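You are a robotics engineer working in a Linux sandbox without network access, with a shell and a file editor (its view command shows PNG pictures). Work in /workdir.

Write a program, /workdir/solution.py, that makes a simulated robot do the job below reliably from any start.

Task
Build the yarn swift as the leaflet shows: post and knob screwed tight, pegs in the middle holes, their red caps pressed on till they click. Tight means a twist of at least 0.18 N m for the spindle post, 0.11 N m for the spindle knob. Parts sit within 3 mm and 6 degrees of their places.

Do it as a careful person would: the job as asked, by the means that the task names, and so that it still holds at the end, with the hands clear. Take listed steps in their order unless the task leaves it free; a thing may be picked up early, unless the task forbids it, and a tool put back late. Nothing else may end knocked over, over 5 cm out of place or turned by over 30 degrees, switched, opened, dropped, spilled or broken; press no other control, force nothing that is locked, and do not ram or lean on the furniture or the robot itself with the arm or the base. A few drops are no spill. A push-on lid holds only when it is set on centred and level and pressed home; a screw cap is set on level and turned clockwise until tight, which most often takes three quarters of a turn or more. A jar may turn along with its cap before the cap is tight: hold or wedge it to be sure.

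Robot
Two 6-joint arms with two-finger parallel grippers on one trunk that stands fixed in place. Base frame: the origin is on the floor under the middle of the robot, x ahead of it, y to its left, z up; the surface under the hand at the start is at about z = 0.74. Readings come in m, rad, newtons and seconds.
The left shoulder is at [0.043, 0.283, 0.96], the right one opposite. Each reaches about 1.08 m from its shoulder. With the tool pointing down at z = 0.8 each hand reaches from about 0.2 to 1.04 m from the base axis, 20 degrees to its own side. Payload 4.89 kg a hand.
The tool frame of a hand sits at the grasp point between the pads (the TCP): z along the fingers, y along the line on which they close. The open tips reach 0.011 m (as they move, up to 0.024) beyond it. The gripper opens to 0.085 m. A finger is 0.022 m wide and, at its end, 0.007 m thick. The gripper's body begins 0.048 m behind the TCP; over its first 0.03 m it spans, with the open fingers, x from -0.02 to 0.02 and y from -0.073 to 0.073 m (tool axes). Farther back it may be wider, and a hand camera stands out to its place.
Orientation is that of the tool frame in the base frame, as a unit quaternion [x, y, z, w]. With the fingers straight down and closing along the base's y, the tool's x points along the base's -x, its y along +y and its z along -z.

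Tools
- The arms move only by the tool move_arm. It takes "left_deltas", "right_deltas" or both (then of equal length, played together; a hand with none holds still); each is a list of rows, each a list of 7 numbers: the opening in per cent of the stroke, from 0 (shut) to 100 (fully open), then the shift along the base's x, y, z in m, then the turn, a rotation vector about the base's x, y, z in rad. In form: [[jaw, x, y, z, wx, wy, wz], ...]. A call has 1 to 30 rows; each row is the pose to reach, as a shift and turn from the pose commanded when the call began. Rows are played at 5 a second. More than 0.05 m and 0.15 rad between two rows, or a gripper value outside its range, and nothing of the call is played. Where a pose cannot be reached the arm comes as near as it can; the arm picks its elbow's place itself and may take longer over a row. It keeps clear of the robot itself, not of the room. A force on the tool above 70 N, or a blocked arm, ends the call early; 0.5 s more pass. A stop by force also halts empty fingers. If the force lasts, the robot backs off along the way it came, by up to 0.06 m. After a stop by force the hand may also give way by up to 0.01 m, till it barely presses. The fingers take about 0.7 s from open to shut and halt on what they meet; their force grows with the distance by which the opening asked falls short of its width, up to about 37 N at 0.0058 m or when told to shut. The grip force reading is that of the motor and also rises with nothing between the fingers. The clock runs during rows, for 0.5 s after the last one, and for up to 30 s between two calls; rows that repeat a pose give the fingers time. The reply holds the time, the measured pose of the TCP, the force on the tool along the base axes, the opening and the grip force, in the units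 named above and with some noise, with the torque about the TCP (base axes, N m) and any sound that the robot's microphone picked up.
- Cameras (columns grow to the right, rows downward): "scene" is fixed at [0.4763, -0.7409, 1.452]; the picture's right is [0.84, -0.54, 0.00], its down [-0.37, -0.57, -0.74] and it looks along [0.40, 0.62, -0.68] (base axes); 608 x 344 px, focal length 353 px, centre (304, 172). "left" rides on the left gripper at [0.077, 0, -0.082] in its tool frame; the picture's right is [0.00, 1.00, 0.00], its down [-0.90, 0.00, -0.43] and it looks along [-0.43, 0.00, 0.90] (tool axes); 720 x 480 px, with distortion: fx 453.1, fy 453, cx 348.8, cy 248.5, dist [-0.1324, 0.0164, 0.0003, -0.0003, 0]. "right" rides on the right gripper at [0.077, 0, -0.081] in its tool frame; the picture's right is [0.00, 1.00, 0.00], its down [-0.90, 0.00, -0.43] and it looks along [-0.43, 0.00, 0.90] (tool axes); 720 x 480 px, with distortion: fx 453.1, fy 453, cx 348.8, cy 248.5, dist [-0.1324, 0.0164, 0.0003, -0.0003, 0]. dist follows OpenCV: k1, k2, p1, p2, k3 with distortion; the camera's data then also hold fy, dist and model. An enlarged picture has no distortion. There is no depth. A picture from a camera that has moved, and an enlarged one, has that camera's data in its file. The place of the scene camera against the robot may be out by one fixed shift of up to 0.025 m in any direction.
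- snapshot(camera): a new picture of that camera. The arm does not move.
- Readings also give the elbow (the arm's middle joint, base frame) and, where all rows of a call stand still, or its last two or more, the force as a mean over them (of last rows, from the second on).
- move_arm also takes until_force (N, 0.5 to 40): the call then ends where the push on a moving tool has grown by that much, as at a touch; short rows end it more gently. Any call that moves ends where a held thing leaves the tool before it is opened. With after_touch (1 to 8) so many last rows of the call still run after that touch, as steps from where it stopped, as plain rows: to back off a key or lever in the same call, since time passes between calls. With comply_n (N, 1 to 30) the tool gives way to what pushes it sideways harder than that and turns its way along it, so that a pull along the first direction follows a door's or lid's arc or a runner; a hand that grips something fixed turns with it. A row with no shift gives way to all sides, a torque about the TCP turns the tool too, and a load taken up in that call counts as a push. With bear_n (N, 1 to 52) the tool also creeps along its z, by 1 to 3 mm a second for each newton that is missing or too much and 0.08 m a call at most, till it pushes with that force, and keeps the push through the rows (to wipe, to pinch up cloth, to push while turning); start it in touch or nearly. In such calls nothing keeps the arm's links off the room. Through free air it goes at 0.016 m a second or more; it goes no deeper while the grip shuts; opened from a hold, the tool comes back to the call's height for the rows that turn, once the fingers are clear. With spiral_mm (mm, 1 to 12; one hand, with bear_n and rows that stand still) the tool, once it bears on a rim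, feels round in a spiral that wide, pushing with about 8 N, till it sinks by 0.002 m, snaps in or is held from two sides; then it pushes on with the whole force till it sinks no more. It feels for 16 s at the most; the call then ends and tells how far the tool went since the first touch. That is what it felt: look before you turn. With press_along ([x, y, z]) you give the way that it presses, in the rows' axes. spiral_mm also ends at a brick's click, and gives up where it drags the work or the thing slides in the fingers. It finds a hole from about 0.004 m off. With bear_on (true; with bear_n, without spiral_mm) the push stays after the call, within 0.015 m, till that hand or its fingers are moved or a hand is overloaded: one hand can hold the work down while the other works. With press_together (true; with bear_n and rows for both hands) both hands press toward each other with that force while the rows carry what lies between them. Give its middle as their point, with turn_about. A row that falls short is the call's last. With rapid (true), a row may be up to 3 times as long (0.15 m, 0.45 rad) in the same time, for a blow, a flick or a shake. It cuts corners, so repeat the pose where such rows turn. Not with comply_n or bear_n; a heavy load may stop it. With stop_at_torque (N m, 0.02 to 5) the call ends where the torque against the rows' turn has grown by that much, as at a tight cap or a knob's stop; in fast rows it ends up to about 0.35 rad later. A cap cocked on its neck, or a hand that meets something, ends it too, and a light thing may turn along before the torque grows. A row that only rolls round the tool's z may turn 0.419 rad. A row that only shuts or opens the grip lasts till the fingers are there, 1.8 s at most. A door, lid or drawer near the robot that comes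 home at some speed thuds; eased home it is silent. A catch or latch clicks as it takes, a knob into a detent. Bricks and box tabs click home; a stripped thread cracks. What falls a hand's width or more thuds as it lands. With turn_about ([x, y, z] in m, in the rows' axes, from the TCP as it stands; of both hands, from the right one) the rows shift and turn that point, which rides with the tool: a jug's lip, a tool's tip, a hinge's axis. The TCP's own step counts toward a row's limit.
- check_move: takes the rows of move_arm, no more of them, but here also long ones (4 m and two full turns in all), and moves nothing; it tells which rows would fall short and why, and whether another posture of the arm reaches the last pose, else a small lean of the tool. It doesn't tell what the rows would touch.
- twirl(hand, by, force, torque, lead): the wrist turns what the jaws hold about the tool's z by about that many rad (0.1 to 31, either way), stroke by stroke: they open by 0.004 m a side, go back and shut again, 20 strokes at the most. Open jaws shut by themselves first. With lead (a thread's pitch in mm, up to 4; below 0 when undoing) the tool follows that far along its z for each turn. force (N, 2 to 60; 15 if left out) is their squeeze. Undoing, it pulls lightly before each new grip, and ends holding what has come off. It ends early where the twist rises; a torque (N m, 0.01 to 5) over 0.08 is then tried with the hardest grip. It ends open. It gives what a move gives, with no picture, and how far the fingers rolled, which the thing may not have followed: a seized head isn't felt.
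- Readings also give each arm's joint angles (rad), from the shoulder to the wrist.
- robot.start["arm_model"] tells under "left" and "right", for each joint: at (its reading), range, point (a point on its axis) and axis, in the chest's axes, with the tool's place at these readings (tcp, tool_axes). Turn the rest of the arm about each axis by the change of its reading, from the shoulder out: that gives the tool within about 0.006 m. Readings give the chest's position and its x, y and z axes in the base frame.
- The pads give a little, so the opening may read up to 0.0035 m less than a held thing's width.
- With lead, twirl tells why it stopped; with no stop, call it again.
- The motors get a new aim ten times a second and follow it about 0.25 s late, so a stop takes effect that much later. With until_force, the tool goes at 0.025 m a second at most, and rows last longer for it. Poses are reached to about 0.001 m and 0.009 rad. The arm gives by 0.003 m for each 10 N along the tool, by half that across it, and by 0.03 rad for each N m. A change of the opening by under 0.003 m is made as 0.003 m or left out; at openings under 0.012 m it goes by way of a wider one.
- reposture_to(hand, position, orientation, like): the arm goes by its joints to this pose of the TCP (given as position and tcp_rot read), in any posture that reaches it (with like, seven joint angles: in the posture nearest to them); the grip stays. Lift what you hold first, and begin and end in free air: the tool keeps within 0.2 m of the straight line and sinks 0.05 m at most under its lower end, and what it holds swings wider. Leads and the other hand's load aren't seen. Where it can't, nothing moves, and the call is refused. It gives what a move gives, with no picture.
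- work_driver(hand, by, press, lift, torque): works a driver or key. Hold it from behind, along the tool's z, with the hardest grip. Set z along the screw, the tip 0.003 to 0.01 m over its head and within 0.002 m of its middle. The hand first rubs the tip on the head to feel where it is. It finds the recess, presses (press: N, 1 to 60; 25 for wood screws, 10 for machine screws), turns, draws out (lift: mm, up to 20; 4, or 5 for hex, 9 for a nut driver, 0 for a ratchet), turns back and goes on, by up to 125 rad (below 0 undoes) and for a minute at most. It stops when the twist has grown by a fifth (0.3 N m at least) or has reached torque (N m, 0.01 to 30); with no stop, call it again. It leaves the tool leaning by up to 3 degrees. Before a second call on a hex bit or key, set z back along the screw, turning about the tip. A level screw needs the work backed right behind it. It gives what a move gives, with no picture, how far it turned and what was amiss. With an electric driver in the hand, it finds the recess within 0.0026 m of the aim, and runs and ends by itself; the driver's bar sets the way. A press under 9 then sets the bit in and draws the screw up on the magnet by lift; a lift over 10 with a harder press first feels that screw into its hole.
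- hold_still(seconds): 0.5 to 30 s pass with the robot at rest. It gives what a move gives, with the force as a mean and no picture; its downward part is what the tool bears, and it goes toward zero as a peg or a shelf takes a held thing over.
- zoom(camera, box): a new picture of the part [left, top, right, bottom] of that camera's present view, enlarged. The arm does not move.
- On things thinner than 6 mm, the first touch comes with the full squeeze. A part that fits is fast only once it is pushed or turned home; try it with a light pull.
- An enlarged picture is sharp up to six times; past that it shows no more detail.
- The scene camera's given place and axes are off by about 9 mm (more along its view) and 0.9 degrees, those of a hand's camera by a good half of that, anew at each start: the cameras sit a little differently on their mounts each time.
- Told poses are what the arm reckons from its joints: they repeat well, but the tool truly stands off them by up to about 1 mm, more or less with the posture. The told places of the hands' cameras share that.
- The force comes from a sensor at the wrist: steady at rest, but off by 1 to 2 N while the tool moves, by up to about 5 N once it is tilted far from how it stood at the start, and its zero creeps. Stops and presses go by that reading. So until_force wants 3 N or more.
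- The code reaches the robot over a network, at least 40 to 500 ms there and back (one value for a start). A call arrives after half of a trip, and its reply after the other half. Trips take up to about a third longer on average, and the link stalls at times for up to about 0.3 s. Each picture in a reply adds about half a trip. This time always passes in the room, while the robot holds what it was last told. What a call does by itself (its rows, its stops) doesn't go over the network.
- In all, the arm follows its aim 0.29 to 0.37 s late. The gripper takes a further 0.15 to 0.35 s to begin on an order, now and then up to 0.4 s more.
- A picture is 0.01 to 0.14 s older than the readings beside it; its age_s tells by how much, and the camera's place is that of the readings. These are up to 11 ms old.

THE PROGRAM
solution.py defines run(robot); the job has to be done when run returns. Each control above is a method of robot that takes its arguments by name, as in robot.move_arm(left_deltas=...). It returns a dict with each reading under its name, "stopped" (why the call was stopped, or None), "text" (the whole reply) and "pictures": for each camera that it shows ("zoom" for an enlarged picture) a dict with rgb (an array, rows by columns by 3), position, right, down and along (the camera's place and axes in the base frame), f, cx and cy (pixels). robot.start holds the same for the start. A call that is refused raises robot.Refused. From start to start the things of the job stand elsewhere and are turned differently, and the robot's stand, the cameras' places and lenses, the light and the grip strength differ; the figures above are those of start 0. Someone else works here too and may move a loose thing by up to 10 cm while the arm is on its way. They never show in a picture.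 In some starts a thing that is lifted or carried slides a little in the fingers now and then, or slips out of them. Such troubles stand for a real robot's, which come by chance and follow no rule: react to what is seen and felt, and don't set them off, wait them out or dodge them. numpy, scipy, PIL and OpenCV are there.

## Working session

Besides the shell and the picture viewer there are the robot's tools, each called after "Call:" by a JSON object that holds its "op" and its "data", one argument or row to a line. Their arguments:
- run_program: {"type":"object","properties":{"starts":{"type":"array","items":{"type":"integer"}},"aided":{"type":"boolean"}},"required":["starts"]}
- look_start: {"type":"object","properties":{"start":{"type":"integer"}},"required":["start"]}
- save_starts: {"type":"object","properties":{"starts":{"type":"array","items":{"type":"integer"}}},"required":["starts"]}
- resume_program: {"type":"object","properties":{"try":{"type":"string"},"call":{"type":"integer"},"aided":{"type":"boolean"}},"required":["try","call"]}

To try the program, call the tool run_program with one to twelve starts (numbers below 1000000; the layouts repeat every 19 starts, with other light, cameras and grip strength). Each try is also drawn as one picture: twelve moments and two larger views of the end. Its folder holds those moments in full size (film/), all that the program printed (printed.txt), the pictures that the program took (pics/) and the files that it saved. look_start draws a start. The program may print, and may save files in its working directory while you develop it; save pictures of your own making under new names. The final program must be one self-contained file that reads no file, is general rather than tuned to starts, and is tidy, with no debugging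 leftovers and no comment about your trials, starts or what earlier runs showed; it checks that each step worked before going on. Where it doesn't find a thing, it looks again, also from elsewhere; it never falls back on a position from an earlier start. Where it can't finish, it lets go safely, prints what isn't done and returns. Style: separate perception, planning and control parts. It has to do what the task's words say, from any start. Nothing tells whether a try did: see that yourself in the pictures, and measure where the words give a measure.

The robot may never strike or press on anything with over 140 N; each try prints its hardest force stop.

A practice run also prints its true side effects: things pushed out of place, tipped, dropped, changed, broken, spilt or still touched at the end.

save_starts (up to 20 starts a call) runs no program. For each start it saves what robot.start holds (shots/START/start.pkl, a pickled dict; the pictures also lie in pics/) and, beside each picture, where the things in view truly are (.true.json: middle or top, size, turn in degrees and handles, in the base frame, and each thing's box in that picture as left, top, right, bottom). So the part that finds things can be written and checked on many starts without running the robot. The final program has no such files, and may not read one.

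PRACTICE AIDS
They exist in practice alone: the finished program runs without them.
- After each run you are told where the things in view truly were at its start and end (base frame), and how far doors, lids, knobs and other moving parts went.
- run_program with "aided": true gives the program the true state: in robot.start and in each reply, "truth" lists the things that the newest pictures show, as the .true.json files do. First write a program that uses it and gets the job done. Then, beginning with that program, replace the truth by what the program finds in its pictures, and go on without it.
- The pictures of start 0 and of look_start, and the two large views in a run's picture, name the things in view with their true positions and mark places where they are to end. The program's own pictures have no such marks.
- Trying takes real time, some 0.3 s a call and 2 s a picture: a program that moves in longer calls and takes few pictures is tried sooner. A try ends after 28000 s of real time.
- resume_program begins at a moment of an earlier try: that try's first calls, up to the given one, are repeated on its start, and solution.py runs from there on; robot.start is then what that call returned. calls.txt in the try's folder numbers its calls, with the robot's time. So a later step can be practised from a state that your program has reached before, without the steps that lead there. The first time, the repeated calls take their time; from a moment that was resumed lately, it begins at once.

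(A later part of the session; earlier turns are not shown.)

```bash
cd /workdir && cat src/a_model.py
```

```text
"""Build a yarn swift with two arms.

The file has five parts: the model of the parts and of the gripper, perception, planning,
control, and the job itself.  Lengths are in metres, angles in radians, forces in newtons.
A pose is a 4 x 4 matrix; a part's origin is the middle of its underside, with z up.
"""
import functools
import itertools
from dataclasses import dataclass, field, replace

import cv2
import numpy as np
from scipy.optimize import least_squares
from scipy.spatial.transform import Rotation

# ======================================================================================
# Model
# ======================================================================================

MM = 0.001
UP = np.array([0.0, 0.0, 1.0])
TABLE_Z = 0.74


class Trouble(Exception):
    """A step did not go as planned."""


class Surprise(Trouble):
    """A closer look has shown that a step has to be planned anew."""


def turn(axis, angle):
    return Rotation.from_rotvec(np.asarray(axis, float) * angle).as_matrix()


def pose(position=(0, 0, 0), rotation=np.eye(3)):
    matrix = np.eye(4)
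    matrix[:3, :3], matrix[:3, 3] = rotation, position
    return matrix


def upright(x, y, z=TABLE_Z, yaw=0.0):
    return pose((x, y, z), turn(UP, yaw))


def shifted(frame, offset):
    return pose(frame[:3, 3] + offset, frame[:3, :3])


def inverse(frame):
    return pose(-frame[:3, 3] @ frame[:3, :3], frame[:3, :3].T)


def change_between(start, end):
    """The shift and the rotation vector that take one pose to another."""
    return np.concatenate([end[:3, 3] - start[:3, 3], Rotation.from_matrix(end[:3, :3] @ start[:3, :3].T).as_rotvec()])


def changed(frame, change):
    return pose(frame[:3, 3] + change[:3], Rotation.from_rotvec(change[3:]).as_matrix() @ frame[:3, :3])


def to_world(frame, points):
    return np.asarray(points) @ frame[:3, :3].T + frame[:3, 3]


def to_local(frame, points):
    return (np.asarray(points) - frame[:3, 3]) @ frame[:3, :3]


def yaw_of(frame):
    return np.arctan2(frame[1, 0], frame[0, 0])


def heading(angle):
    return np.array([np.cos(angle), np.sin(angle), 0.0])


def wrap(angle, period=2 * np.pi):
    return (angle + period / 2) % period - period / 2


def flat_distance(a, b):
    return float(np.linalg.norm(a[:2, 3] - b[:2, 3]))


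@dataclass
class Solid:
    """A box, or a cylinder about its own z, given by its middle and its half sizes."""
    frame: np.ndarray
    half: np.ndarray
    round: bool = False

    def placed(self, frame):
        return Solid(frame @ self.frame, self.half, self.round)

    def grown(self, margin):
        return Solid(self.frame, self.half + margin, self.round)

    def distance(self, points):
        local = np.abs(to_local(self.frame, points))
        if self.round:
            local = np.stack([np.hypot(local[..., 0], local[..., 1]), local[..., 2]], -1)
        out = local - (self.half[1:] if self.round else self.half)
        return np.linalg.norm(np.maximum(out, 0), axis=-1) + np.minimum(out.max(-1), 0)

    def hides(self, eye, points, margin):
        """Tell for each point whether the solid, grown by margin, lies between it and the eye."""
        start = to_local(self.frame, eye)
        ray = to_local(self.frame, points) - start + 1e-12
        half = self.half + margin
        a, b = (-half - start) / ray, (half - start) / ray
        near, far = np.minimum(a, b), np.maximum(a, b)
        if self.round:
            square = (ray[..., :2] ** 2).sum(-1)
            middle = -(ray[..., :2] @ start[:2]) / square
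            spread = np.sqrt(np.maximum(middle ** 2 - (start[:2] @ start[:2] - half[0] ** 2) / square, 0))
            near[..., :2], far[..., :2] = (middle - spread)[..., None], (middle + spread)[..., None]
        return np.maximum(near.max(-1), 0) < np.minimum(far.min(-1), 1)

    def spheres(self):
        """Spheres that fill the solid and points on its edges, as rows of x, y, z and radius."""
        radius = self.half.min()
        counts = np.ceil(2 * (self.half - radius) / max(radius, 8 * MM)).astype(int) + 1
        centres = np.array(list(itertools.product(*map(np.linspace, radius - self.half, self.half - radius, counts))))
        if self.round:
            centres = centres[np.hypot(*centres[:, :2].T) <= self.half[0] - radius + MM]
            edges = np.array([heading(angle) * self.half[0] + UP * end * self.half[2]
                              for angle in np.arange(10) * np.pi / 5 for end in (-1, 1)])
        else:
            counts = np.ceil(2 * self.half / 0.014).astype(int) + 1
            edges = np.array(list(itertools.product(*map(np.linspace, -self.half, self.half, counts))))
            edges = edges[np.isclose(abs(edges), self.half).sum(1) >= 2]
        radii = np.concatenate([np.full(len(centres), radius), np.zeros(len(edges))])
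        return np.column_stack([to_world(self.frame, np.vstack([centres, edges])), radii])


def box(low, high):
    low, high = np.array(low, float), np.array(high, float)
    return Solid(pose((low + high) / 2), np.abs(high - low) / 2)


def cylinder(radius, bottom, top):
    return Solid(pose((0, 0, (bottom + top) / 2)), np.array([radius, radius, (top - bottom) / 2]), True)


@dataclass
class Shape:
    """What a part fills, and the edges by which it shows in a picture."""
    solids: list
    lines: list = field(default_factory=list)       # straight edges: pairs of points
    rims: list = field(default_factory=list)        # level circles: x, z, radius
    profiles: list = field(default_factory=list)    # turned surfaces: radius and z, from below

    def bottom(self, frame):
        """The height of the lowest point in a pose."""
        heights = [to_world(frame, line)[:, 2] for line in self.lines]
        heights += [frame[2, 3] + profile @ (-np.hypot(*frame[2, :2]), frame[2, 2]) for profile in self.profiles]
        return np.concatenate(heights).min()


def prism_lines(outline, width):
    corners = [[np.array([x, side * width / 2, z]) for x, z in outline] for side in (-1, 1)]
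    lines = [(ring[i - 1], ring[i]) for ring in corners for i in range(len(ring))]
    return lines + list(zip(*corners))


def fixture_shape(length, width, height):
    """A block that is screwed to the table by a tab at either end."""
    end, side = length / 2, width / 2
    solids = [box((-end, -side, 0), (end, side, height)), box((-end - 0.016, -8 * MM, 0), (end + 0.016, 8 * MM, 4 * MM))]
    return Shape(solids, prism_lines([(-end, 0), (end, 0), (end, height), (-end, height)], width))


def bar_shape(size, notch_up, rims):
    length, width, height, notch = size
    end, gap, side = length / 2, notch / 2, width / 2
    back, face = (0, height) if notch_up else (height, 0)
    outline = [(-end, back), (end, back), (end, face), (gap, face), (gap, height / 2),
               (-gap, height / 2), (-gap, face), (-end, face)]
    solids = [box((-end, -side, 0), (-gap, side, height)), box((gap, -side, 0), (end, side, height)),
              box((-end, -side, back), (end, side, height / 2))]
    return Shape(solids, prism_lines(outline, width), rims)


def turned_shape(profiles, cylinders, rims=()):
    """All arguments are in millimetres."""
    return Shape([cylinder(*np.multiply(c, MM)) for c in cylinders],
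                 rims=[(0, z * MM, radius * MM) for radius, z in rims],
                 profiles=[np.array(profile) * MM for profile in profiles])


def joined(turned, other):
    return Shape(turned.solids + other.solids, other.lines, other.rims, turned.profiles)


BASE_SIZE = BASE_LENGTH, BASE_WIDTH, BASE_HEIGHT, BASE_NOTCH = 0.260, 0.040, 0.022, 0.0412
ARM_SIZE = ARM_LENGTH, ARM_WIDTH, ARM_HEIGHT, ARM_NOTCH = 0.400, 0.032, 0.018, 0.0328
BARS = {"lower base": BASE_SIZE, "upper base": BASE_SIZE, "lower arm": ARM_SIZE, "upper arm": ARM_SIZE}
PEG_HOLES = (0.10, 0.14, 0.18)
RACK_SIZE, RACK_PITCH = (0.180, 0.034, 0.020), 0.050
HOLDER_SIZE, HOLDER_SEAT = (0.098, 0.040, 0.006), 0.015
CAP_HEIGHT = 0.021
TWISTS = {"post": 0.18, "knob": 0.11}       # in N m: what counts as tight

ARM_HOLES = [(side * x, ARM_HEIGHT, 5 * MM) for side in (-1, 1) for x in PEG_HOLES]
STUD = turned_shape([[(3, 11), (3, 31), (2, 32)]], [(3, 11, 32)])
SHAPES = {
    "lower base": joined(STUD, bar_shape(BASE_SIZE, True, [])),
    "upper base": bar_shape(BASE_SIZE, False, [(0, BASE_HEIGHT, 3.5 * MM)]),
    "lower arm": bar_shape(ARM_SIZE, True, ARM_HOLES + [(0, ARM_HEIGHT / 2, 4.4 * MM)]),
    "upper arm": bar_shape(ARM_SIZE, False, ARM_HOLES + [(0, ARM_HEIGHT, 4.4 * MM)]),
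    "post": turned_shape([[(14, 0), (14, 39.3), (13.3, 40)], [(4, 40), (4, 75.5)], [(3, 75.5), (3, 84.2), (2.2, 85)]],
                         [(14, 0, 40), (4, 40, 75.5), (3, 75.5, 85)]),
    "washer": turned_shape([[(13.5, 0), (14, 0.5), (14, 2.5), (13.5, 3)]], [(14, 0, 3)], [(5.0, 3)]),
    "spacer": turned_shape([[(17.5, 0), (18, 0.5), (18, 9.5), (17.5, 10)]], [(18, 0, 10)], [(4.4, 10)]),
    "knob": turned_shape([[(9, 0), (9, 8)], [(14.3, 8), (15, 10), (15, 20.3), (13, 24)]], [(9, 0, 8), (15, 8, 24)]),
    "peg": turned_shape([[(3.3, -15.8), (4.7, -14.4), (4.7, 0)], [(7.5, 0.2), (7.5, 74.8)],
                         [(3.5, 75), (3.5, 81.9), (2.4, 83)]], [(4.7, -16, 0), (7.5, 0, 75), (3.5, 75, 83)]),
    "cap": turned_shape([[(8, 0), (10.3, 2.3), (11.75, 6.4), (11.75, 11.8), (9.9, 16.5), (5.9, 19.6), (0.1, 20.5)]],
                        [(12, 0, 21)], [(3.6, 0)]),
    "rack": fixture_shape(*RACK_SIZE),
    "holder": fixture_shape(*HOLDER_SIZE),
}


@dataclass(eq=False)
class Part:
    """One thing on the table; its state is 'loose', 'held', 'built', 'fixed' or 'lost'."""
    kind: str
    frame: np.ndarray = None
    state: str = "lost"
    origin: np.ndarray = None       # where a hand last took it from

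    def solids(self):
        return [solid.placed(self.frame) for solid in SHAPES[self.kind].solids]

    def settle(self, frame, state="loose"):
        self.frame, self.state = frame, "lost" if frame is None else state


@dataclass(eq=False)
class Seat:
    """Where a part belongs in the swift."""
    kind: str
    place: np.ndarray       # in the frame of the base, or of the arms for what turns with them
    entry: float            # how far above that place the part first meets the swift
    turns: bool = False
    part: Part = None
    fast: bool = False      # its part is in and, where that is asked, screwed tight or clicked home


HOLE_PLACES = [PEG_HOLES[1] * heading(i * np.pi / 2) for i in range(4)]


def leaflet_steps():
    """The steps of the leaflet in their order; a step is a list of seats for one kind of part."""
    def on_axis(kind, z, entry, yaw=0.0, turns=False):
        return [Seat(kind, upright(0, 0, z * MM, yaw), entry * MM, turns)]

    def on_arms(kind, z, entry):
        return [Seat(kind, pose(hole + UP * z * MM), entry * MM, True) for hole in HOLE_PLACES]

    return [on_axis("lower base", 0, 0), on_axis("upper base", 0, 22, np.pi / 2), on_axis("post", 22, 10),
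            on_axis("washer", 62, 45), on_axis("spacer", 65, 42),
            on_axis("lower arm", 75, 32, 0, True), on_axis("upper arm", 75, 23, np.pi / 2, True),
            on_axis("washer", 93, 14), on_axis("knob", 97.5, 9.5), on_arms("peg", 93, 16), on_arms("cap", 168, 8)]


def rack_seats(rack):
    return [rack @ pose(((i - 1.5) * RACK_PITCH, 0, RACK_SIZE[2])) for i in range(4)]


def body_middle(kind):
    """The middle of a bar, or of the thickest piece of a turned part, in the part's own frame."""
    if kind in BARS:
        return UP * BARS[kind][2] / 2
    return max(SHAPES[kind].solids, key=lambda solid: solid.half[0]).frame[:3, 3]


def resting(kind, x, y, yaw=0.0, pitch=0.0, roll=0.0):
    """The pose of a part that touches the table in some attitude, with the middle of its body over x, y."""
    rotation = Rotation.from_euler("xyz", (roll, pitch, yaw)).as_matrix()
    frame = pose((x, y, 0) - rotation @ body_middle(kind), rotation)
    return shifted(frame, UP * (TABLE_Z - SHAPES[kind].bottom(frame)))


class Scene:
    """What is known of the table and of the swift so far."""

    def __init__(self):
        self.steps = leaflet_steps()
        self.seats = [seat for step in self.steps for seat in step]
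        self.parts = [Part(kind) for kind in [seat.kind for seat in self.seats] + ["rack", "holder"]]
        self.leaflet, self.table_edge = None, 0.5
        self.base = self.rotor = None       # the frames of the swift's foot and of its arms

    def all_of(self, kind):
        return [part for part in self.parts if part.kind == kind]

    def one(self, kind):
        return self.all_of(kind)[0]

    def in_state(self, state):
        return [part for part in self.parts if part.state == state]

    def solids(self, without=()):
        solids = [] if self.leaflet is None else [self.leaflet]
        for part in self.parts:
            if part.state not in ("lost", "held") and part not in without:
                solids += part.solids()
        return solids

    def occupied(self, frame):
        """Tell whether some part rests at the place of this pose."""
        return any(flat_distance(part.frame, frame) < 0.01 for part in self.in_state("loose") + self.in_state("built"))

    def open_seats(self):
        """The unfinished seats of the first step that is not done."""
        steps = ([seat for seat in step if not seat.fast] for step in self.steps)
        return next((seats for seats in steps if seats), [])

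    def built(self, turns):
        return [seat for seat in self.seats if seat.part is not None and seat.turns == turns]

    def place_of(self, seat):
        return (self.rotor if seat.turns else self.base) @ seat.place

    def move_swift(self, base, rotor):
        self.base, self.rotor = base, rotor
        for seat in self.built(False) + self.built(True):
            seat.part.frame = self.place_of(seat)

    def fill(self, seat, part):
        seat.part, seat.fast = part, seat.kind not in ("post", "knob", "cap")
        part.settle(self.place_of(seat), "built")

    def vacate(self, seat):
        seat.part.state, seat.part, seat.fast = "lost", None, False


JAW_STROKE = 0.085
CAMERA_PLACE = (0.077, 0.0, -0.082)
FINGER_HALF_WIDTH = 0.011


def finger_reach(opening):
    """How far the finger tips stand out beyond the tool point."""
    return float(np.interp(opening, [0, 0.015, 0.029, 0.047, 0.066, 0.085],
                           [0.0242, 0.0243, 0.0237, 0.0215, 0.0175, 0.011]))


def finger_solids(opening):
    """The fingers and their linkage in the tool frame."""
    tip, inner = finger_reach(opening), opening / 2
    knuckle = np.interp(opening, [0.0, 0.047, 0.085], [0.064, 0.068, 0.075])
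    solids = []
    for side in (-1, 1):
        solids += [box((-0.011, side * inner, tip - 0.038), (0.011, side * (inner + 0.008), tip)),
                   box((-0.011, side * inner, tip - 0.038), (0.011, side * (inner + 0.015), tip - 0.006)),
                   box((-0.018, side * inner, tip - 0.070), (0.018, side * (inner + 0.032), tip - 0.040)),
                   box((-0.015, side * 0.02, -0.092), (0.015, side * knuckle, -0.052))]
    return solids


HAND_BODY = [box((-0.018, -0.035, -0.10), (0.018, 0.035, -0.048)),      # palm
             cylinder(0.039, -0.18, -0.098),
             box((0.063, -0.016, -0.116), (0.099, 0.016, -0.082)),      # camera
             box((0.035, -0.008, -0.126), (0.070, 0.008, -0.104)),      # its bracket
             box((-0.057, -0.019, -0.121), (-0.030, 0.019, -0.082))]    # plug housing
```

```bash
cd /workdir && sed -n 1,360p src/b_perception.py
```

```text
# ======================================================================================
# Perception
# ======================================================================================

OFF_TABLE, TABLE, RED, BRASS, DARK_WOOD, LIGHT_WOOD, WHITE, GREY, OTHER = range(9)


class View:
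    """One picture with its camera; mount corrects the camera's told place and axes."""

    def __init__(self, picture, mount=np.zeros(6), fingers=()):
        self.rgb = picture["rgb"]
        self.fingers = list(fingers)
        self.focal = np.array([picture["f"], picture.get("fy", picture["f"])])
        self.centre = np.array([picture["cx"], picture["cy"]])
        self.size = np.array(self.rgb.shape[1::-1])
        self.lens = np.zeros(5) if picture.get("dist") is None else np.array(picture["dist"])
        left, _, right = np.linalg.svd(np.column_stack([picture[k] for k in ("right", "down", "along")]))
        self.told = pose(picture["position"], left @ right)
        self.mount_on(mount)
        self._tensors, self._materials = {}, None

    def mount_on(self, mount):
        self.frame = self.told @ pose(mount[:3], Rotation.from_rotvec(mount[3:6]).as_matrix())
        self.eye = self.frame[:3, 3]

    def project(self, points):
        local = to_local(self.frame, points)
        depth = np.maximum(local[..., 2], 0.01)
        x, y = np.clip(local[..., 0] / depth, -1.4, 1.4), np.clip(local[..., 1] / depth, -1.4, 1.4)
        k1, k2, p1, p2, k3 = self.lens
        r2 = x * x + y * y
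        gain = 1 + r2 * (k1 + r2 * (k2 + r2 * k3))
        bent = np.stack([x * gain + 2 * p1 * x * y + p2 * (r2 + 2 * x * x),
                         y * gain + 2 * p2 * x * y + p1 * (r2 + 2 * y * y)], -1)
        return bent * self.focal + self.centre

    def pixels_per_metre(self, points):
        return self.focal[0] / np.maximum(to_local(self.frame, points)[..., 2], 0.01)

    def sees(self, points, solids=(), margin=-0.4 * MM, finger_margin=2 * MM):
        pixels = self.project(points)
        seen = ((pixels > 4) & (pixels < self.size - 5)).all(-1) & (to_local(self.frame, points)[..., 2] > 0.03)
        for solid, grown in [(s, finger_margin) for s in self.fingers] + [(s, margin) for s in solids]:
            seen[seen] = ~solid.hides(self.eye, points[seen], grown)
        return seen

    def colours(self, blur):
        """Redness, blueness and brightness, as logarithms: light and shade only shift them."""
        logs = np.log(cv2.GaussianBlur(self.rgb.astype(np.float32), (0, 0), blur) + 8)
        return np.dstack([logs[..., 0] - logs[..., 1], logs[..., 2] - logs[..., 1], logs[..., 1]])

    def edge_strength(self, pixels, normals, blur=1.0):
        """How fast the colour changes along the normals, scaled to the height of a step."""
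        blur = max(1.0, round(float(blur) * 2) / 2)
        if blur not in self._tensors:
            colours = self.colours(blur) * np.float32([2.0, 1.3, 0.6])
            dx, dy = (cv2.Sobel(colours, cv2.CV_32F, i, 1 - i) * (blur + 1) / 4 for i in (1, 0))
            self._tensors[blur] = np.dstack([(dx * dx).sum(2), (dx * dy).sum(2), (dy * dy).sum(2)])
        pixels = pixels.astype(np.float32)
        tensor = cv2.remap(self._tensors[blur], pixels[..., 0], pixels[..., 1], cv2.INTER_LINEAR)
        nx, ny = normals[:, :1], normals[:, 1:]
        across = tensor[..., 0] * nx * nx + 2 * tensor[..., 1] * nx * ny + tensor[..., 2] * ny * ny
        along = tensor[..., 0] + tensor[..., 2] - across
        return np.sqrt(np.maximum(across - along, 0))

    def materials(self):
        """Label each pixel by its colour against the table's; only the table top is labelled."""
        if self._materials is None:
            colours = self.colours(0.8)
            green = (colours[..., 0] + colours[..., 1] < -0.22) & (colours[..., 1] < -0.05) & (colours[..., 0] < 0)
            labels = np.full(green.shape, OFF_TABLE, np.uint8)
            if green.mean() > 0.03:
                labels[:] = OTHER
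                red, blue, light = np.moveaxis(colours - np.median(colours[green], 0), -1, 0)
                labels[(red > 0.11) & (light > -0.15)] = LIGHT_WOOD
                labels[(red > 0.1) & (red < 0.28) & (blue > 0.05) & (light <= -0.15)] = GREY
                labels[(red > 0.05) & (red < 0.26) & (blue > 0.13) & (light > 0.05)] = WHITE
                labels[(red > 0.33) & (red + blue > 0.2) & (light < 0.08)] = DARK_WOOD
                labels[(red > 0.25) & (blue < -0.45)] = BRASS
                labels[red > 0.68] = RED
                labels[(np.abs(red) < 0.1) & (np.abs(blue) < 0.12)] = TABLE
                labels[~convex_cover(labels == TABLE, 3000)] = OFF_TABLE
            self._materials = labels
        return self._materials


def convex_cover(mask, least_area):
    """The convex hull of all large patches of a mask."""
    opened = cv2.morphologyEx(mask.astype(np.uint8), cv2.MORPH_OPEN, np.ones((5, 5), np.uint8))
    contours, _ = cv2.findContours(opened, cv2.RETR_EXTERNAL, cv2.CHAIN_APPROX_SIMPLE)
    large = [contour for contour in contours if cv2.contourArea(contour) > least_area]
    cover = np.zeros(mask.shape, np.uint8)
    if large:
        cv2.fillConvexPoly(cover, cv2.convexHull(np.concatenate(large)), 1)
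    return cover > 0


# --------------------------------------------------------------------------------------
# Fitting a shape's edges to pictures
# --------------------------------------------------------------------------------------

def circle_samples(x, z, radius, spacing):
    angles = np.linspace(0, 2 * np.pi, int(np.clip(2 * np.pi * radius / spacing, 20, 64)), endpoint=False)
    outward = np.column_stack([np.cos(angles), np.sin(angles), np.zeros_like(angles)])
    return outward * radius + (x, 0, z), np.cross(UP, outward), outward


def line_samples(start, end, spacing):
    length = np.linalg.norm(end - start)
    count = int(np.ceil(length / spacing))
    shares = (np.arange(count) + 0.5) / count
    return start + shares[:, None] * (end - start), np.tile((end - start) / length, (count, 1))


def profile_samples(profile, eye, spacing):
    """The contour of a turned surface as it is seen from the eye."""
    closed = np.vstack([[0, profile[0, 1]], profile, [0, profile[-1, 1]]])
    steps = np.diff(closed, axis=0)
    normals = np.column_stack([steps[:, 1], -steps[:, 0]])
    samples = []
    for i, (radius, z) in enumerate(profile):
        points, tangents, outward = circle_samples(0, z, radius, spacing)
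        facing = [((eye - points) * (outward * n[0] + UP * n[1])).sum(1) > 0 for n in normals[i:i + 2]]
        samples.append((points[facing[0] != facing[1]], tangents[facing[0] != facing[1]]))
    for (r0, z0), (r1, z1), (out, up) in zip(profile, profile[1:], normals[1:]):
        cosine = (out * r0 + up * (z0 - eye[2])) / (out * np.hypot(*eye[:2]) + 1e-12)
        if abs(cosine) < 1 and z1 - z0 > 1.5 * MM:
            for side in (-1, 1):
                outward = heading(np.arctan2(eye[1], eye[0]) + side * np.arccos(cosine))
                samples.append(line_samples(outward * r0 + UP * z0, outward * r1 + UP * z1, spacing))
    return samples


def visible_edges(view, members, frame, obstacles):
    """Points on the visible edges of shapes that sit at fixed offsets from a frame.

    Gives the points in that frame, their pixels and the edges' normals in the picture.
    """
    own, points, tangents, owners = [], [], [], []
    for shape, offset in members:
        eye = to_local(frame @ offset, view.eye)
        spacing = max(1.2 * MM, 2.5 * np.linalg.norm(eye) / view.focal[0])
        samples = [(-1, line_samples(start, end, 3 * spacing)) for start, end in shape.lines]
        samples += [(-1, circle_samples(*rim, spacing)) for rim in shape.rims]
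        for i, profile in enumerate(shape.profiles):
            samples += [(len(own) + i, sample) for sample in profile_samples(profile, eye, spacing)]
        for owner, sample in samples:
            points.append(to_world(offset, sample[0]))
            tangents.append(sample[1] @ offset[:3, :3].T)
            owners.append(np.full(len(sample[0]), owner))
        own += [solid.placed(frame @ offset) for solid in shape.solids]
    points, tangents, owners = np.concatenate(points), np.concatenate(tangents), np.concatenate(owners)
    seen = view.sees(to_world(frame, points), obstacles)
    for i, solid in enumerate(own):
        seen &= (owners == i) | ~solid.hides(view.eye, to_world(frame, points), -0.3 * MM)
    points, tangents = points[seen], tangents[seen]
    pixels = view.project(to_world(frame, points))
    along = view.project(to_world(frame, points + tangents * MM)) - pixels
    normals = along[:, ::-1] * (1, -1) / (np.linalg.norm(along, axis=1, keepdims=True) + 1e-9)
    return points, pixels, normals


EDGE_FLOOR = 0.07


def match_edges(view, pixels, normals, reach):
    """The offset in pixels of the best edge along each normal, and whether there is one."""
    steps = np.linspace(-1, 1, int(np.clip(4 * reach.max(), 9, 61)))
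    offsets = reach[:, None] * steps
    strength = view.edge_strength(pixels[:, None] + normals[:, None] * offsets[..., None], normals,
                                  np.median(reach) / 8)
    peaks = (strength[:, 1:-1] >= strength[:, :-2]) & (strength[:, 1:-1] >= strength[:, 2:])
    merit = peaks * np.minimum(strength[:, 1:-1], 0.6) * np.exp(-0.7 * steps[1:-1] ** 2)
    rows, best = np.arange(len(pixels)), merit.argmax(1) + 1
    before, at, after = (strength[rows, best + k] for k in (-1, 0, 1))
    fraction = 0.5 * (before - after) / np.minimum(before - 2 * at + after, -1e-9)
    found = (merit.max(1) > 0) & (at > EDGE_FLOOR)
    return reach * (steps[best] + np.clip(fraction, -1, 1) * (steps[1] - steps[0])), found


@dataclass
class Fit:
    frame: np.ndarray
    support: float      # share of the visible edges that the pictures confirm
    count: int


def search_shift(views, members, frame, obstacles, directions, reach, grid=25):
    """Shift a frame within a plane to where the pictures show its edges best; also give the score."""
    steps = np.linspace(-reach, reach, grid)
    shifts = np.array(list(itertools.product(steps, steps))) @ directions
    total, count = np.zeros(len(shifts)), 1
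    for view in views:
        points, _, normals = visible_edges(view, members, frame, obstacles)
        if len(points):
            thin = slice(None, None, len(points) // 250 + 1)
            world = to_world(frame, points[thin])
            blur = np.median(view.pixels_per_metre(world)) * (steps[1] - steps[0]) * 0.6
            strength = view.edge_strength(view.project(world[:, None] + shifts), normals[thin], blur)
            total, count = total + np.minimum(strength, 0.35).sum(0), count + len(world)
    return shifted(frame, shifts[total.argmax()]), total.max() / count


def fit_shape(views, members, frame, spread, obstacles=(), axes=np.eye(3), search=0.0, reach=3 * MM):
    """Fit the pose of shapes to the edges in pictures.

    spread tells how unsure the pose is: three shifts and three turns, along the given axes.
    """
    spread, prior = np.array(spread, float), frame
    free = spread > 0
    if search:
        plane = axes.T[np.argsort(-spread[:3], kind="stable")[:2]]
        frame, _ = search_shift(views, members, frame, obstacles, plane, search)
    basis = np.kron(np.eye(2), axes)[:, free]
    support, count = 0.0, 0
    for reach in (reach, reach * 0.7, reach * 0.5, 1.0 * MM, 0.7 * MM, 0.7 * MM):
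        rows, errors, sizes, count = [], [], [], 0
        for view in views:
            points, pixels, normals = visible_edges(view, members, frame, obstacles)
            if len(points) < 3:
                continue
            world = to_world(frame, points)
            scale = view.pixels_per_metre(world)
            offsets, found = match_edges(view, pixels, normals, np.maximum(reach * scale, 2.0))
            slope = np.column_stack([((view.project(world + step) - pixels) * normals).sum(1) / 1e-4
                                     for step in np.eye(3) * 1e-4])
            rows.append(np.hstack([slope, np.cross(world - frame[:3, 3], slope)])[found] @ basis)
            errors.append(offsets[found])
            sizes.append(np.maximum(0.25 * reach * scale, 0.5)[found])
            count += len(points)
        if sum(map(len, errors)) < 8:
            return Fit(frame, 0.0, count)
        rows, errors, sizes = np.concatenate(rows), np.concatenate(errors), np.concatenate(sizes)
        moved = change_between(prior, frame) @ basis
        stiffness = np.diag(spread[free] ** -2.0)
        step = np.zeros(free.sum())
        for _ in range(5):
            weights = min(1, 20 / len(errors)) / (sizes ** 2 + (errors - rows @ step) ** 2)
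            weighted = rows.T * weights
            step = np.linalg.solve(weighted @ rows + stiffness, weighted @ errors - stiffness @ moved)
        frame = changed(frame, basis @ step)
        support = float((np.abs(errors - rows @ step) < 2.2 * sizes).sum() / count)
    return Fit(frame, support, count)


def fit_likeliest(views, members, guesses, directions, reach, spread, obstacles=(), axes=np.eye(3)):
    """Shift each guess to where it fits the pictures best, refine the likeliest and give the best fit."""
    scored = [search_shift(views, members, guess, obstacles, directions, reach) for guess in guesses]
    likeliest = sorted(scored, key=lambda pair: -pair[1])[:4]
    return max((fit_shape(views, members, frame, spread, obstacles, axes, reach=reach / 3) for frame, _ in likeliest),
               key=lambda fit: fit.support)


def alone(kind):
    return [(SHAPES[kind], np.eye(4))]


ON_TABLE = (5 * MM, 5 * MM, 0, 0, 0, 0.1)
PROPPED = (5 * MM, 5 * MM, 5 * MM, 0.05, 0.05, 0.1)
LEVEL = np.eye(3)[:2]


# --------------------------------------------------------------------------------------
# Searching the table
# --------------------------------------------------------------------------------------

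class TopView:
    """The materials on a level plane over the table, pooled from several views."""
    CELL = 2.5 * MM

    def __init__(self, views, obstacles=(), z=TABLE_Z + 0.016, xs=(0.45, 1.35), ys=(-0.85, 0.9)):
        grid = np.meshgrid(np.arange(*xs, self.CELL), np.arange(*ys, self.CELL), [z], indexing="ij")
        self.points = np.stack(grid, -1)[:, :, 0]
        votes = np.zeros(self.points.shape[:2] + (OTHER + 1,), np.float32)
        for view in views:
            seen = view.sees(self.points, obstacles, 3 * MM, 6 * MM)
            pixels = np.rint(view.project(self.points[seen])).astype(int)
            rays = self.points[seen] - view.eye
            steepness = (rays[:, 2] / np.linalg.norm(rays, axis=1)) ** 4
            votes[(*np.nonzero(seen), view.materials()[pixels[:, 1], pixels[:, 0]])] += steepness
        self.seen = votes.sum(2) > 0
        self.shares = votes / np.maximum(votes.sum(2, keepdims=True), 1e-6)

    def erase(self, solids, margin):
        """Take known things out of the further search."""
        for solid in solids:
            level = self.points.copy()
            level[..., 2] = np.minimum(level[..., 2], solid.frame[2, 3])
            self.shares[solid.distance(level) < margin] = 0

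    def best_place(self, materials, length, width, ring=8 * MM):
        """Where a patch of this size fills best and its surround least: score, x, y and yaw.

        Without a width the patch is a disc as wide as length.
        """
        filled = self.shares[..., list(materials)].sum(2)
        count = int(np.hypot(length, width or 0) / 2 / self.CELL + ring / self.CELL) + 2
        x, y = np.mgrid[-count:count + 1, -count:count + 1] * self.CELL
        best = (-1.0, 0.0, 0.0, 0.0)
        for yaw in np.arange(0, np.pi, width / length / 2) if width else [0.0]:
            along, across = x * np.cos(yaw) + y * np.sin(yaw), y * np.cos(yaw) - x * np.sin(yaw)
            out = np.maximum(abs(along) - length / 2, abs(across) - width / 2) if width else np.hypot(x, y) - length / 2
            inside, around = out < 0, (out > 3 * MM) & (out < 3 * MM + ring)
            kernel = inside / inside.sum() - around / around.sum()
            score = cv2.filter2D(filled, -1, kernel.astype(np.float32), borderType=cv2.BORDER_CONSTANT)
            cell = np.unravel_index(score.argmax(), score.shape)
            best = max(best, (float(score[cell]), *self.points[cell][:2], yaw))
        return best


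def find_table_edge(views):
    """The x of the table's front edge."""
    top = TopView(views, z=TABLE_Z, ys=(-0.4, 0.4))
    return float(top.points[np.argmax(top.shares[..., TABLE].mean(1) > 0.4), 0, 0])


def find_leaflet(views):
    """The leaflet as a slab that leans back from its lower edge, or None."""
    top = TopView(views, z=TABLE_Z, xs=(0.8, 1.3), ys=(-0.65, 0.65))
    covered = (top.seen & (top.shares[..., TABLE] < 0.5)).astype(np.uint8)
    broad = cv2.morphologyEx(covered, cv2.MORPH_OPEN, cv2.getStructuringElement(cv2.MORPH_ELLIPSE, (31, 31)))
    paper = convex_cover(covered & cv2.dilate(broad, np.ones((9, 9), np.uint8)), 2000)
    if not paper.any():
        return None
    contour = cv2.findContours(paper.astype(np.uint8), cv2.RETR_EXTERNAL, cv2.CHAIN_APPROX_NONE)[0][0]
    corners = cv2.approxPolyDP(contour, 4, True)[:, 0]
    corners = top.points[corners[:, 1], corners[:, 0]]
    sides = [(a, b) for a, b in zip(corners, np.roll(corners, 1, 0)) if abs(a[1] - b[1]) > max(abs(a[0] - b[0]), 0.15)]
    if not sides:
        return None
    a, b = min(sides, key=lambda side: side[0][0] + side[1][0])
    half = np.linalg.norm(b - a) / 2 + 0.015
    yaw = wrap(np.arctan2(b[1] - a[1], b[0] - a[0]) - np.pi / 2, np.pi)
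    return box((0, -half, -0.15), (0.2, half, 0.32)).placed(pose((a + b) / 2, turn(UP, yaw) @ turn((0, 1, 0), 0.4)))


def find_washers(views):
    """Rough poses of the two washers on their holder."""
    top = TopView(views)
    frames = []
    for _ in range(2):
        score, x, y, _ = top.best_place([BRASS], 0.028, None)
        if score > 0.2:
            frames.append(upright(x, y, TABLE_Z + HOLDER_SEAT))
            top.erase([cylinder(0.03, 0, 0.01).placed(frames[-1])], 0)
    return frames


def notch_evidence(views, kind, frame, obstacles):
    """How strongly edges run across the top of a bar where an open notch would have them."""
    _, width, height, notch = BARS[kind]
    marks = Shape([], [(np.array([x, -width / 3, height]), np.array([x, width / 3, height]))
                       for x in (-notch / 2, notch / 2)])
    strengths = [0.0]
    for view in views:
        points, pixels, normals = visible_edges(view, [(marks, np.eye(4))], frame, obstacles)
        if len(points) >= 4:
```

```bash
cd /workdir && sed -n 360,680p src/b_perception.py
```

```text
        if len(points) >= 4:
            across = pixels[:, None] + normals[:, None] * np.arange(-2, 2.1, 0.5)[:, None]
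            strengths.append(view.edge_strength(across, normals).max(1).mean())
    return max(strengths)


def resting_poses(kind, x, y, yaw):
    """The ways in which a part can rest on the table at a place, the usual one first; yaw is where a long one points."""
    if kind in BARS:
        rolls = (0, np.pi / 2, -np.pi / 2, np.pi) + (2.62, -2.62) * (kind == "lower base")
        return [resting(kind, x, y, yaw, roll=roll) for roll in rolls]
    if kind == "peg":
        return [resting(kind, x, y, yaw + turned + off, np.pi / 2) for off in (0, -0.08, 0.08) for turned in (0, np.pi)]
    poses = [upright(x, y)]
    if kind in ("knob", "cap"):
        poses.append(resting(kind, x, y, pitch=np.pi))
    pitches = {"washer": (), "cap": (np.pi / 4, np.pi / 2, 1.94, 2.48)}.get(kind, (np.pi / 2,))
    return poses + [resting(kind, x, y, angle, pitch) for pitch in pitches for angle in np.arange(36) * np.pi / 18]


def propped_poses(kind, x, y, yaw):
    """The ways in which a part can lean or lie on other things at a place."""
    pitches = np.array([0.05, 0.1, 0.16, 0.23, 0.32, 0.45])
    if kind in BARS:
        leaning = [resting(kind, x, y, yaw + turned, pitch, roll)
                   for turned in (0, np.pi) for pitch in pitches[:5] for roll in (0, np.pi)]
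        leaning += [resting(kind, x, y, yaw, roll=roll) for roll in (0.3, 0.6, -0.3, -0.6)]
    elif kind == "peg":
        leaning = [resting(kind, x, y, yaw + turned, np.pi / 2 + side * pitch)
                   for turned in (0, np.pi) for pitch in pitches[2:] for side in (-1, 1)]
    else:
        leaning = []
    flat = resting_poses(kind, x, y, yaw)[:2 if kind == "peg" else 1]
    return leaning + [shifted(frame, UP * height) for frame in flat for height in (HOLDER_SIZE[2], BASE_HEIGHT)]


def fit_resting(views, kind, x, y, yaw, obstacles):
    """Fit a part near a place to pictures from several sides, trying less usual poses while it fits poorly."""
    poses = resting_poses(kind, x, y, yaw)
    fit = fit_likeliest(views, alone(kind), poses[:1], LEVEL, 0.012, ON_TABLE, obstacles)
    for guesses, spread, enough, gain in ((poses[1:], ON_TABLE, 0.75, 0.12 if kind == "cap" else 0.02),
                                          (propped_poses(kind, x, y, yaw), PROPPED, 0.6, 0.15)):
        if guesses and fit.support < enough:
            other = fit_likeliest(views, alone(kind), guesses, LEVEL, 0.012, spread, obstacles)
            note("  other pose", kind, fit.support, other.support, other.frame[:3, 3], other.frame[2, :3])
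            fit = other if other.support > fit.support + gain else fit
    note(" found?", kind, fit.frame[:3, 3], fit.frame[2, :3], fit.support, fit.count)
    return fit


def find_bars(top, views, kinds, material, obstacles):
    """Find those of a pair of bars that are named in kinds: a dict of their poses."""
    if not kinds:
        return {}
    frames = []
    for _ in kinds:
        score, x, y, yaw = top.best_place(material, *BARS[kinds[0]][:2])
        if score > 0.3:
            frames.append(fit_shape(views, alone(kinds[0]), upright(x, y, yaw=yaw), ON_TABLE, obstacles, reach=8 * MM).frame)
            top.erase(Part(kinds[0], frames[-1]).solids(), 7 * MM)
    frames.sort(key=lambda frame: -notch_evidence(views, kinds[0], frame, obstacles))
    if len(frames) < len(kinds):
        return {}
    return {kind: fit_resting(views, kind, *frame[:2, 3], yaw_of(frame), obstacles).frame
            for kind, frame in zip(kinds, frames)}


def find_rack(views, obstacles):
    """The pose of the peg rack, or None."""
    top = TopView(views, obstacles)
    score, x, y, yaw = top.best_place([GREY], *RACK_SIZE[:2])
    if score < 0.15:
        return None
    members = alone("rack") + [(SHAPES["peg"], seat) for seat in rack_seats(np.eye(4))]
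    return fit_shape(views, members, upright(x, y, yaw=yaw), (0.02, 0.01, 0, 0, 0, 0.1), obstacles, search=0.025, reach=5 * MM).frame


PALE = [LIGHT_WOOD, WHITE, GREY, OTHER]
SMALL_PARTS = {"cap": ([RED], 0.024, None), "washer": ([BRASS], 0.028, None), "knob": ([DARK_WOOD], 0.031, None),
               "spacer": ([WHITE], 0.036, None), "peg": (PALE, 0.085, 0.016), "post": (PALE, 0.036, None)}


def find_small(top, views, kind, obstacles):
    """The pose of one more small part of this kind on the table, or None."""
    materials, length, width = SMALL_PARTS[kind]
    for _ in range(3):
        score, x, y, yaw = top.best_place(materials, length, width)
        if score < 0.2:
            break
        note(" small", kind, score)
        fit = fit_resting(views, kind, x, y, yaw, obstacles)
        if fit.support > (0.5 if kind == "peg" else 0.4):
            top.erase(Part(kind, fit.frame).solids(), 7 * MM)
            return fit.frame
        top.erase([cylinder(0.015, 0, 0.01).placed(upright(x, y))], 6 * MM)
    return None


# --------------------------------------------------------------------------------------
# Keeping the scene up to date
# --------------------------------------------------------------------------------------

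def find_fixtures(scene, views, washers):
    """Enter the table, the leaflet, the washers on their holder and the pegs in their rack."""
    scene.table_edge, scene.leaflet = find_table_edge(views), find_leaflet(views)
    for part, frame in zip(scene.all_of("washer"), washers):
        part.settle(frame)
    scene.one("holder").settle(upright(*(washers[0] + washers[1])[:2, 3] / 2), "fixed")
    rack = scene.one("rack")
    rack.settle(find_rack(views, scene.solids()), "fixed")
    for part, frame in zip(scene.all_of("peg"), [] if rack.frame is None else rack_seats(rack.frame)):
        part.settle(frame)


def shows(scene, views, kind, frame, without):
    """Fit a part near a pose; give the pose found, or None where the pictures speak against it."""
    fit = fit_shape(views, alone(kind), frame, ON_TABLE, scene.solids(without))
    note("  check", kind, (fit.frame - frame)[:3, 3] * 1000, fit.support, fit.count)
    if fit.count < 20:
        return frame
    return fit.frame if fit.support > 0.4 else None


def find_lost(scene, views):
    """Look for lost parts where they were last, then all over the table."""
    for part in scene.in_state("lost"):
        if part.origin is not None and not scene.occupied(part.origin):
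            fit = fit_shape(views, alone(part.kind), part.origin, ON_TABLE, scene.solids())
            part.settle(fit.frame if fit.support > 0.6 else None)
    if not scene.in_state("lost"):
        return
    known = scene.solids()
    top = TopView(views, known)
    top.erase([scene.leaflet] if scene.leaflet else [], 0.035)
    top.erase(scene.one("holder").solids(), 5 * MM)
    for kinds, materials in ((list(BARS)[:2], [DARK_WOOD]), (list(BARS)[2:], [LIGHT_WOOD, WHITE])):
        lost = [kind for kind in kinds if scene.one(kind).state == "lost"]
        for kind, frame in find_bars(top, views, lost, materials, known).items():
            scene.one(kind).settle(frame)
    for kind in SMALL_PARTS:
        for part in scene.all_of(kind):
            if part.state == "lost":
                part.settle(find_small(top, views, kind, known))


def members_of(seats):
    return [(SHAPES[seat.kind], seat.place) for seat in seats]


def fit_cross(views, seats, frame, spread, obstacles):
    """Fit the swift's foot or its arms near a pose; where that fits poorly, try all other turns too."""
    fit = fit_shape(views, members_of(seats), frame, spread, obstacles, reach=4 * MM)
    if fit.support > 0.7 or fit.count < 100:
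        return fit
    period = np.pi if len(seats) == 1 else np.pi / 2
    guesses = [frame @ upright(0, 0, 0, yaw) for yaw in np.arange(-period / 2, period / 2, 0.04)]
    scores = [search_shift(views, members_of(seats[:2]), guess, obstacles, LEVEL, 4 * MM, 5)[1] for guess in guesses]
    turned = fit_shape(views, members_of(seats), guesses[np.argmax(scores)], spread, obstacles, reach=6 * MM)
    return turned if turned.support > fit.support + 0.03 else fit


def refit_swift(scene, views, load=()):
    """Follow turns and small shifts of the swift's foot and arms; tell whether the pictures agree with it."""
    agrees = True
    for turns in (False, True):
        seats = scene.built(turns)
        if not seats:
            scene.move_swift(scene.base, scene.base)
            continue
        frame = scene.rotor if turns else scene.base
        others = scene.solids([seat.part for seat in seats]) + list(load)
        fit = fit_cross(views, seats, frame, (MM, MM, 0, 0, 0, 0.1) if turns else ON_TABLE, others)
        note("swift", turns, (fit.frame - frame)[:3, 3] * 1000, wrap(yaw_of(fit.frame) - yaw_of(frame)), fit.support, fit.count)
        if fit.support < 0.4 or fit.count < 100:
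            agrees &= fit.count < 100
        elif turns:
            scene.move_swift(scene.base, fit.frame)
        else:
            scene.move_swift(fit.frame, shifted(scene.rotor, (fit.frame - frame)[:3, 3]))
    return agrees


def find_swift(scene, views):
    """Find the swift again after it was shoved."""
    seats = scene.built(False)
    if len(seats) == 1:
        scene.vacate(seats[0])
        return
    others = scene.solids(scene.in_state("built"))
    _, x, y, yaw = TopView(views, others).best_place([DARK_WOOD], BASE_LENGTH, BASE_WIDTH)
    guesses = [scene.base, upright(x, y, yaw=yaw_of(scene.base) + wrap(yaw - yaw_of(scene.base), np.pi / 2))]
    base = fit_likeliest(views, members_of(seats[:2]), guesses, LEVEL, 0.015, ON_TABLE, others).frame
    scene.move_swift(base, base @ inverse(scene.base) @ scene.rotor)
    refit_swift(scene, views)


def update_scene(scene, views):
    """Bring the scene up to date from wide pictures of the whole table."""
    if scene.built(False) and not refit_swift(scene, views):
        find_swift(scene, views)
    on_axis = [seat for seat in scene.seats if seat.part is not None and seat.kind not in ("peg", "cap")]
    on_arms = [seat for seat in scene.seats if seat.part is not None and seat.kind in ("peg", "cap")]
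    for seat in on_arms or on_axis[-1:]:
        if shows(scene, views, seat.kind, seat.part.frame, [seat.part]) is None:
            scene.vacate(seat)
    for part in scene.in_state("loose"):
        frame = shows(scene, views, part.kind, part.frame, [part])
        if frame is None or flat_distance(frame, part.frame) > 2 * MM:
            part.settle(frame)
    find_lost(scene, views)


def locate_part(scene, views, part):
    """The pose of a part from close by, or None where it is not there; one on the table may prove to be toppled."""
    others = scene.solids([part])
    fit = fit_shape(views, alone(part.kind), part.frame, ON_TABLE, others, search=6 * MM, reach=2 * MM)
    note("inspect", part.kind, (fit.frame - part.frame)[:3, 3] * 1000, fit.support, fit.count)
    on_table = SHAPES[part.kind].bottom(part.frame) < TABLE_Z + 2 * MM
    if part.state == "loose" and on_table and fit.support < (0.9 if part.kind == "cap" else 0.6):
        axis = part.frame[:3, 0 if part.kind in BARS else 2]
        x, y, _ = to_world(part.frame, body_middle(part.kind))
        guesses = resting_poses(part.kind, x, y, np.arctan2(axis[1], axis[0]))
        other = fit_likeliest(views, alone(part.kind), guesses, LEVEL, 8 * MM, ON_TABLE, others)
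        note("  or", other.frame[2, :3], other.support, other.count)
        fit = other if other.support > max(fit.support + 0.08, 0.6) else fit
    return fit.frame if fit.support > 0.45 else None


def locate_load(views, part, tool, pads, obstacles=()):
    """The pose of a held part, which may have slid down or swung between the pads; None where it is not seen.

    One picture tells little of a small part's distance, so that is left alone while the part sits firm.
    """
    axes, long = tool[:3, :3], part.kind in BARS or part.kind in ("peg", "post")
    spread = (2 * MM, MM, 0, 0, 0.005 * long, 0.01)
    firm = fit_shape(views, alone(part.kind), part.frame, spread, obstacles, axes, reach=2 * MM)
    note("in hand", part.kind, change_between(part.frame, firm.frame) @ np.kron(np.eye(2), axes) * 1000, firm.support, firm.count)
    aside = abs(to_local(tool, firm.frame[:3, 3])[0] - to_local(tool, part.frame[:3, 3])[0])
    if firm.support > (0.9 if long else 0.7) and aside < 1.3 * MM:
        return firm.frame
    swings = np.arange(-0.6, 0.61, 0.05) if part.kind in BARS else np.arange(-0.2, 0.21, 0.1) * (part.kind != "cap")
    guesses = [pose(pads, turn(axes[:, 1], swing)) @ shifted(part.frame, -pads - 5 * MM * UP) for swing in swings]
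    directions = np.array([UP, axes[:, 0] * (0.3 if long else 0.05)])
    spread = ((2 if long else 0.4) * MM, MM, 5 * MM, 0, 0.1 * (part.kind != "cap"), 0.01)
    slid = fit_likeliest(views, alone(part.kind), guesses, directions, 0.01, spread, obstacles, axes)
    note("   slid?", change_between(part.frame, slid.frame) @ np.kron(np.eye(2), axes) * 1000, slid.support, slid.count)
    risen = to_world(slid.frame, to_local(part.frame, pads))[2] - pads[2] > 1.5 * MM
    best = slid if slid.support > firm.support + (0.25 if risen else 0.08 if long else -0.03) else firm
    note("   SLID" if best is slid else "   firm")
    return best.frame if best.support > 0.5 else None


def mouth_of(scene, seat):
    """The point at which a part first meets the swift."""
    return scene.place_of(seat)[:3, 3] + UP * (0 if seat.kind == "peg" else seat.entry - 5 * MM)


def locate_seat(scene, view, seat, load):
    """The pose that a part has to take, from a close picture of what it goes onto; None where that has gone."""
    place, spread = scene.place_of(seat), (2 * MM, 2 * MM, 0, 0, 0, 0)
    if seat.kind in ("upper base", "post"):
        target = scene.one("lower base")
    elif seat.kind == "peg":
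        arms = [scene.one("lower arm"), scene.one("upper arm")]
        target = min(arms, key=lambda arm: abs(to_local(arm.frame, place[:3, 3])[1]))
        spread = (2 * MM, 2 * MM, MM, 0, 0, 0.01)
    elif seat.kind == "cap":
        target = min(scene.all_of("peg"), key=lambda peg: flat_distance(peg.frame, place))
        spread = (3 * MM, 3 * MM, MM, 0.02, 0.02, 0)
    else:
        target = scene.one("post")
    members = [(STUD if seat.kind == "post" else SHAPES[target.kind], inverse(place) @ target.frame)]
    fit = fit_shape([view], members, place, spread, scene.solids([target]) + load, search=3 * MM, reach=1.5 * MM)
    note("seat", seat.kind, (fit.frame - place)[:3, 3] * 1000, fit.support, fit.count)
    if fit.count < 15 and seat.kind not in ("peg", "cap"):
        return place
    return pose(fit.frame[:3, 3], place[:3, :3]) if fit.support > 0.4 else None


# --------------------------------------------------------------------------------------
# Calibrating a hand's camera
# --------------------------------------------------------------------------------------

def calibrate(views, washers, mount):
    """Find how a camera truly sits on its hand, from several views of the two washers.

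    Gives the mount, the washers' poses and the share of their edges that agree with both.
    """
    values = np.concatenate([mount, *[frame[:3, 3] for frame in washers]])
    expected = np.concatenate([np.zeros(6), values[6:]])
    spread = np.array([6 * MM] * 3 + [0.01] * 3 + [0.02, 0.02, 0.001] * 2)
    support = 0.0
    for search, tolerance in ((28 * MM, 0.5 * MM), (8 * MM, 0.3 * MM), (3 * MM, 0.2 * MM), (MM, 0.1 * MM)):
        matches, count = [], 1
        pair = [(SHAPES["washer"], pose(position)) for position in values[6:].reshape(2, 3)]
        for view, i in itertools.product(views, (0, 1)):
            view.mount_on(values)
            frame = search_shift([view], pair, np.eye(4), (), LEVEL, search)[0] @ pair[i][1]
            fit = fit_shape([view], alone("washer"), frame, (0.02, 0.02, 0.01, 0, 0, 0), search=search / 5)
            points, pixels, normals = visible_edges(view, alone("washer"), fit.frame, ())
            count += len(points)
            if fit.support > 0.4 and len(points) > 30:
                scale = view.pixels_per_metre(to_world(fit.frame, points))
                offsets, found = match_edges(view, pixels, normals, np.maximum(0.7 * MM * scale, 2.0))
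                edges = pixels + normals * offsets[:, None]
                matches.append((view, i, points[found], edges[found], normals[found], scale[found]))

        def errors(values):
            rows = []
            for view, i, points, edges, normals, scale in matches:
                view.mount_on(values)
                pixels = view.project(points + values[6 + 3 * i:9 + 3 * i])
                rows.append(((edges - pixels) * normals).sum(1) / scale / tolerance)
            return np.concatenate(rows + [(values - expected) / spread])

        values = least_squares(errors, values, loss="soft_l1", x_scale=spread).x
        support = float((np.abs(errors(values)[:-12]) * tolerance < 0.5 * MM).sum() / count)
    return values[:6], [pose(values[6:9]), pose(values[9:12])], support
```

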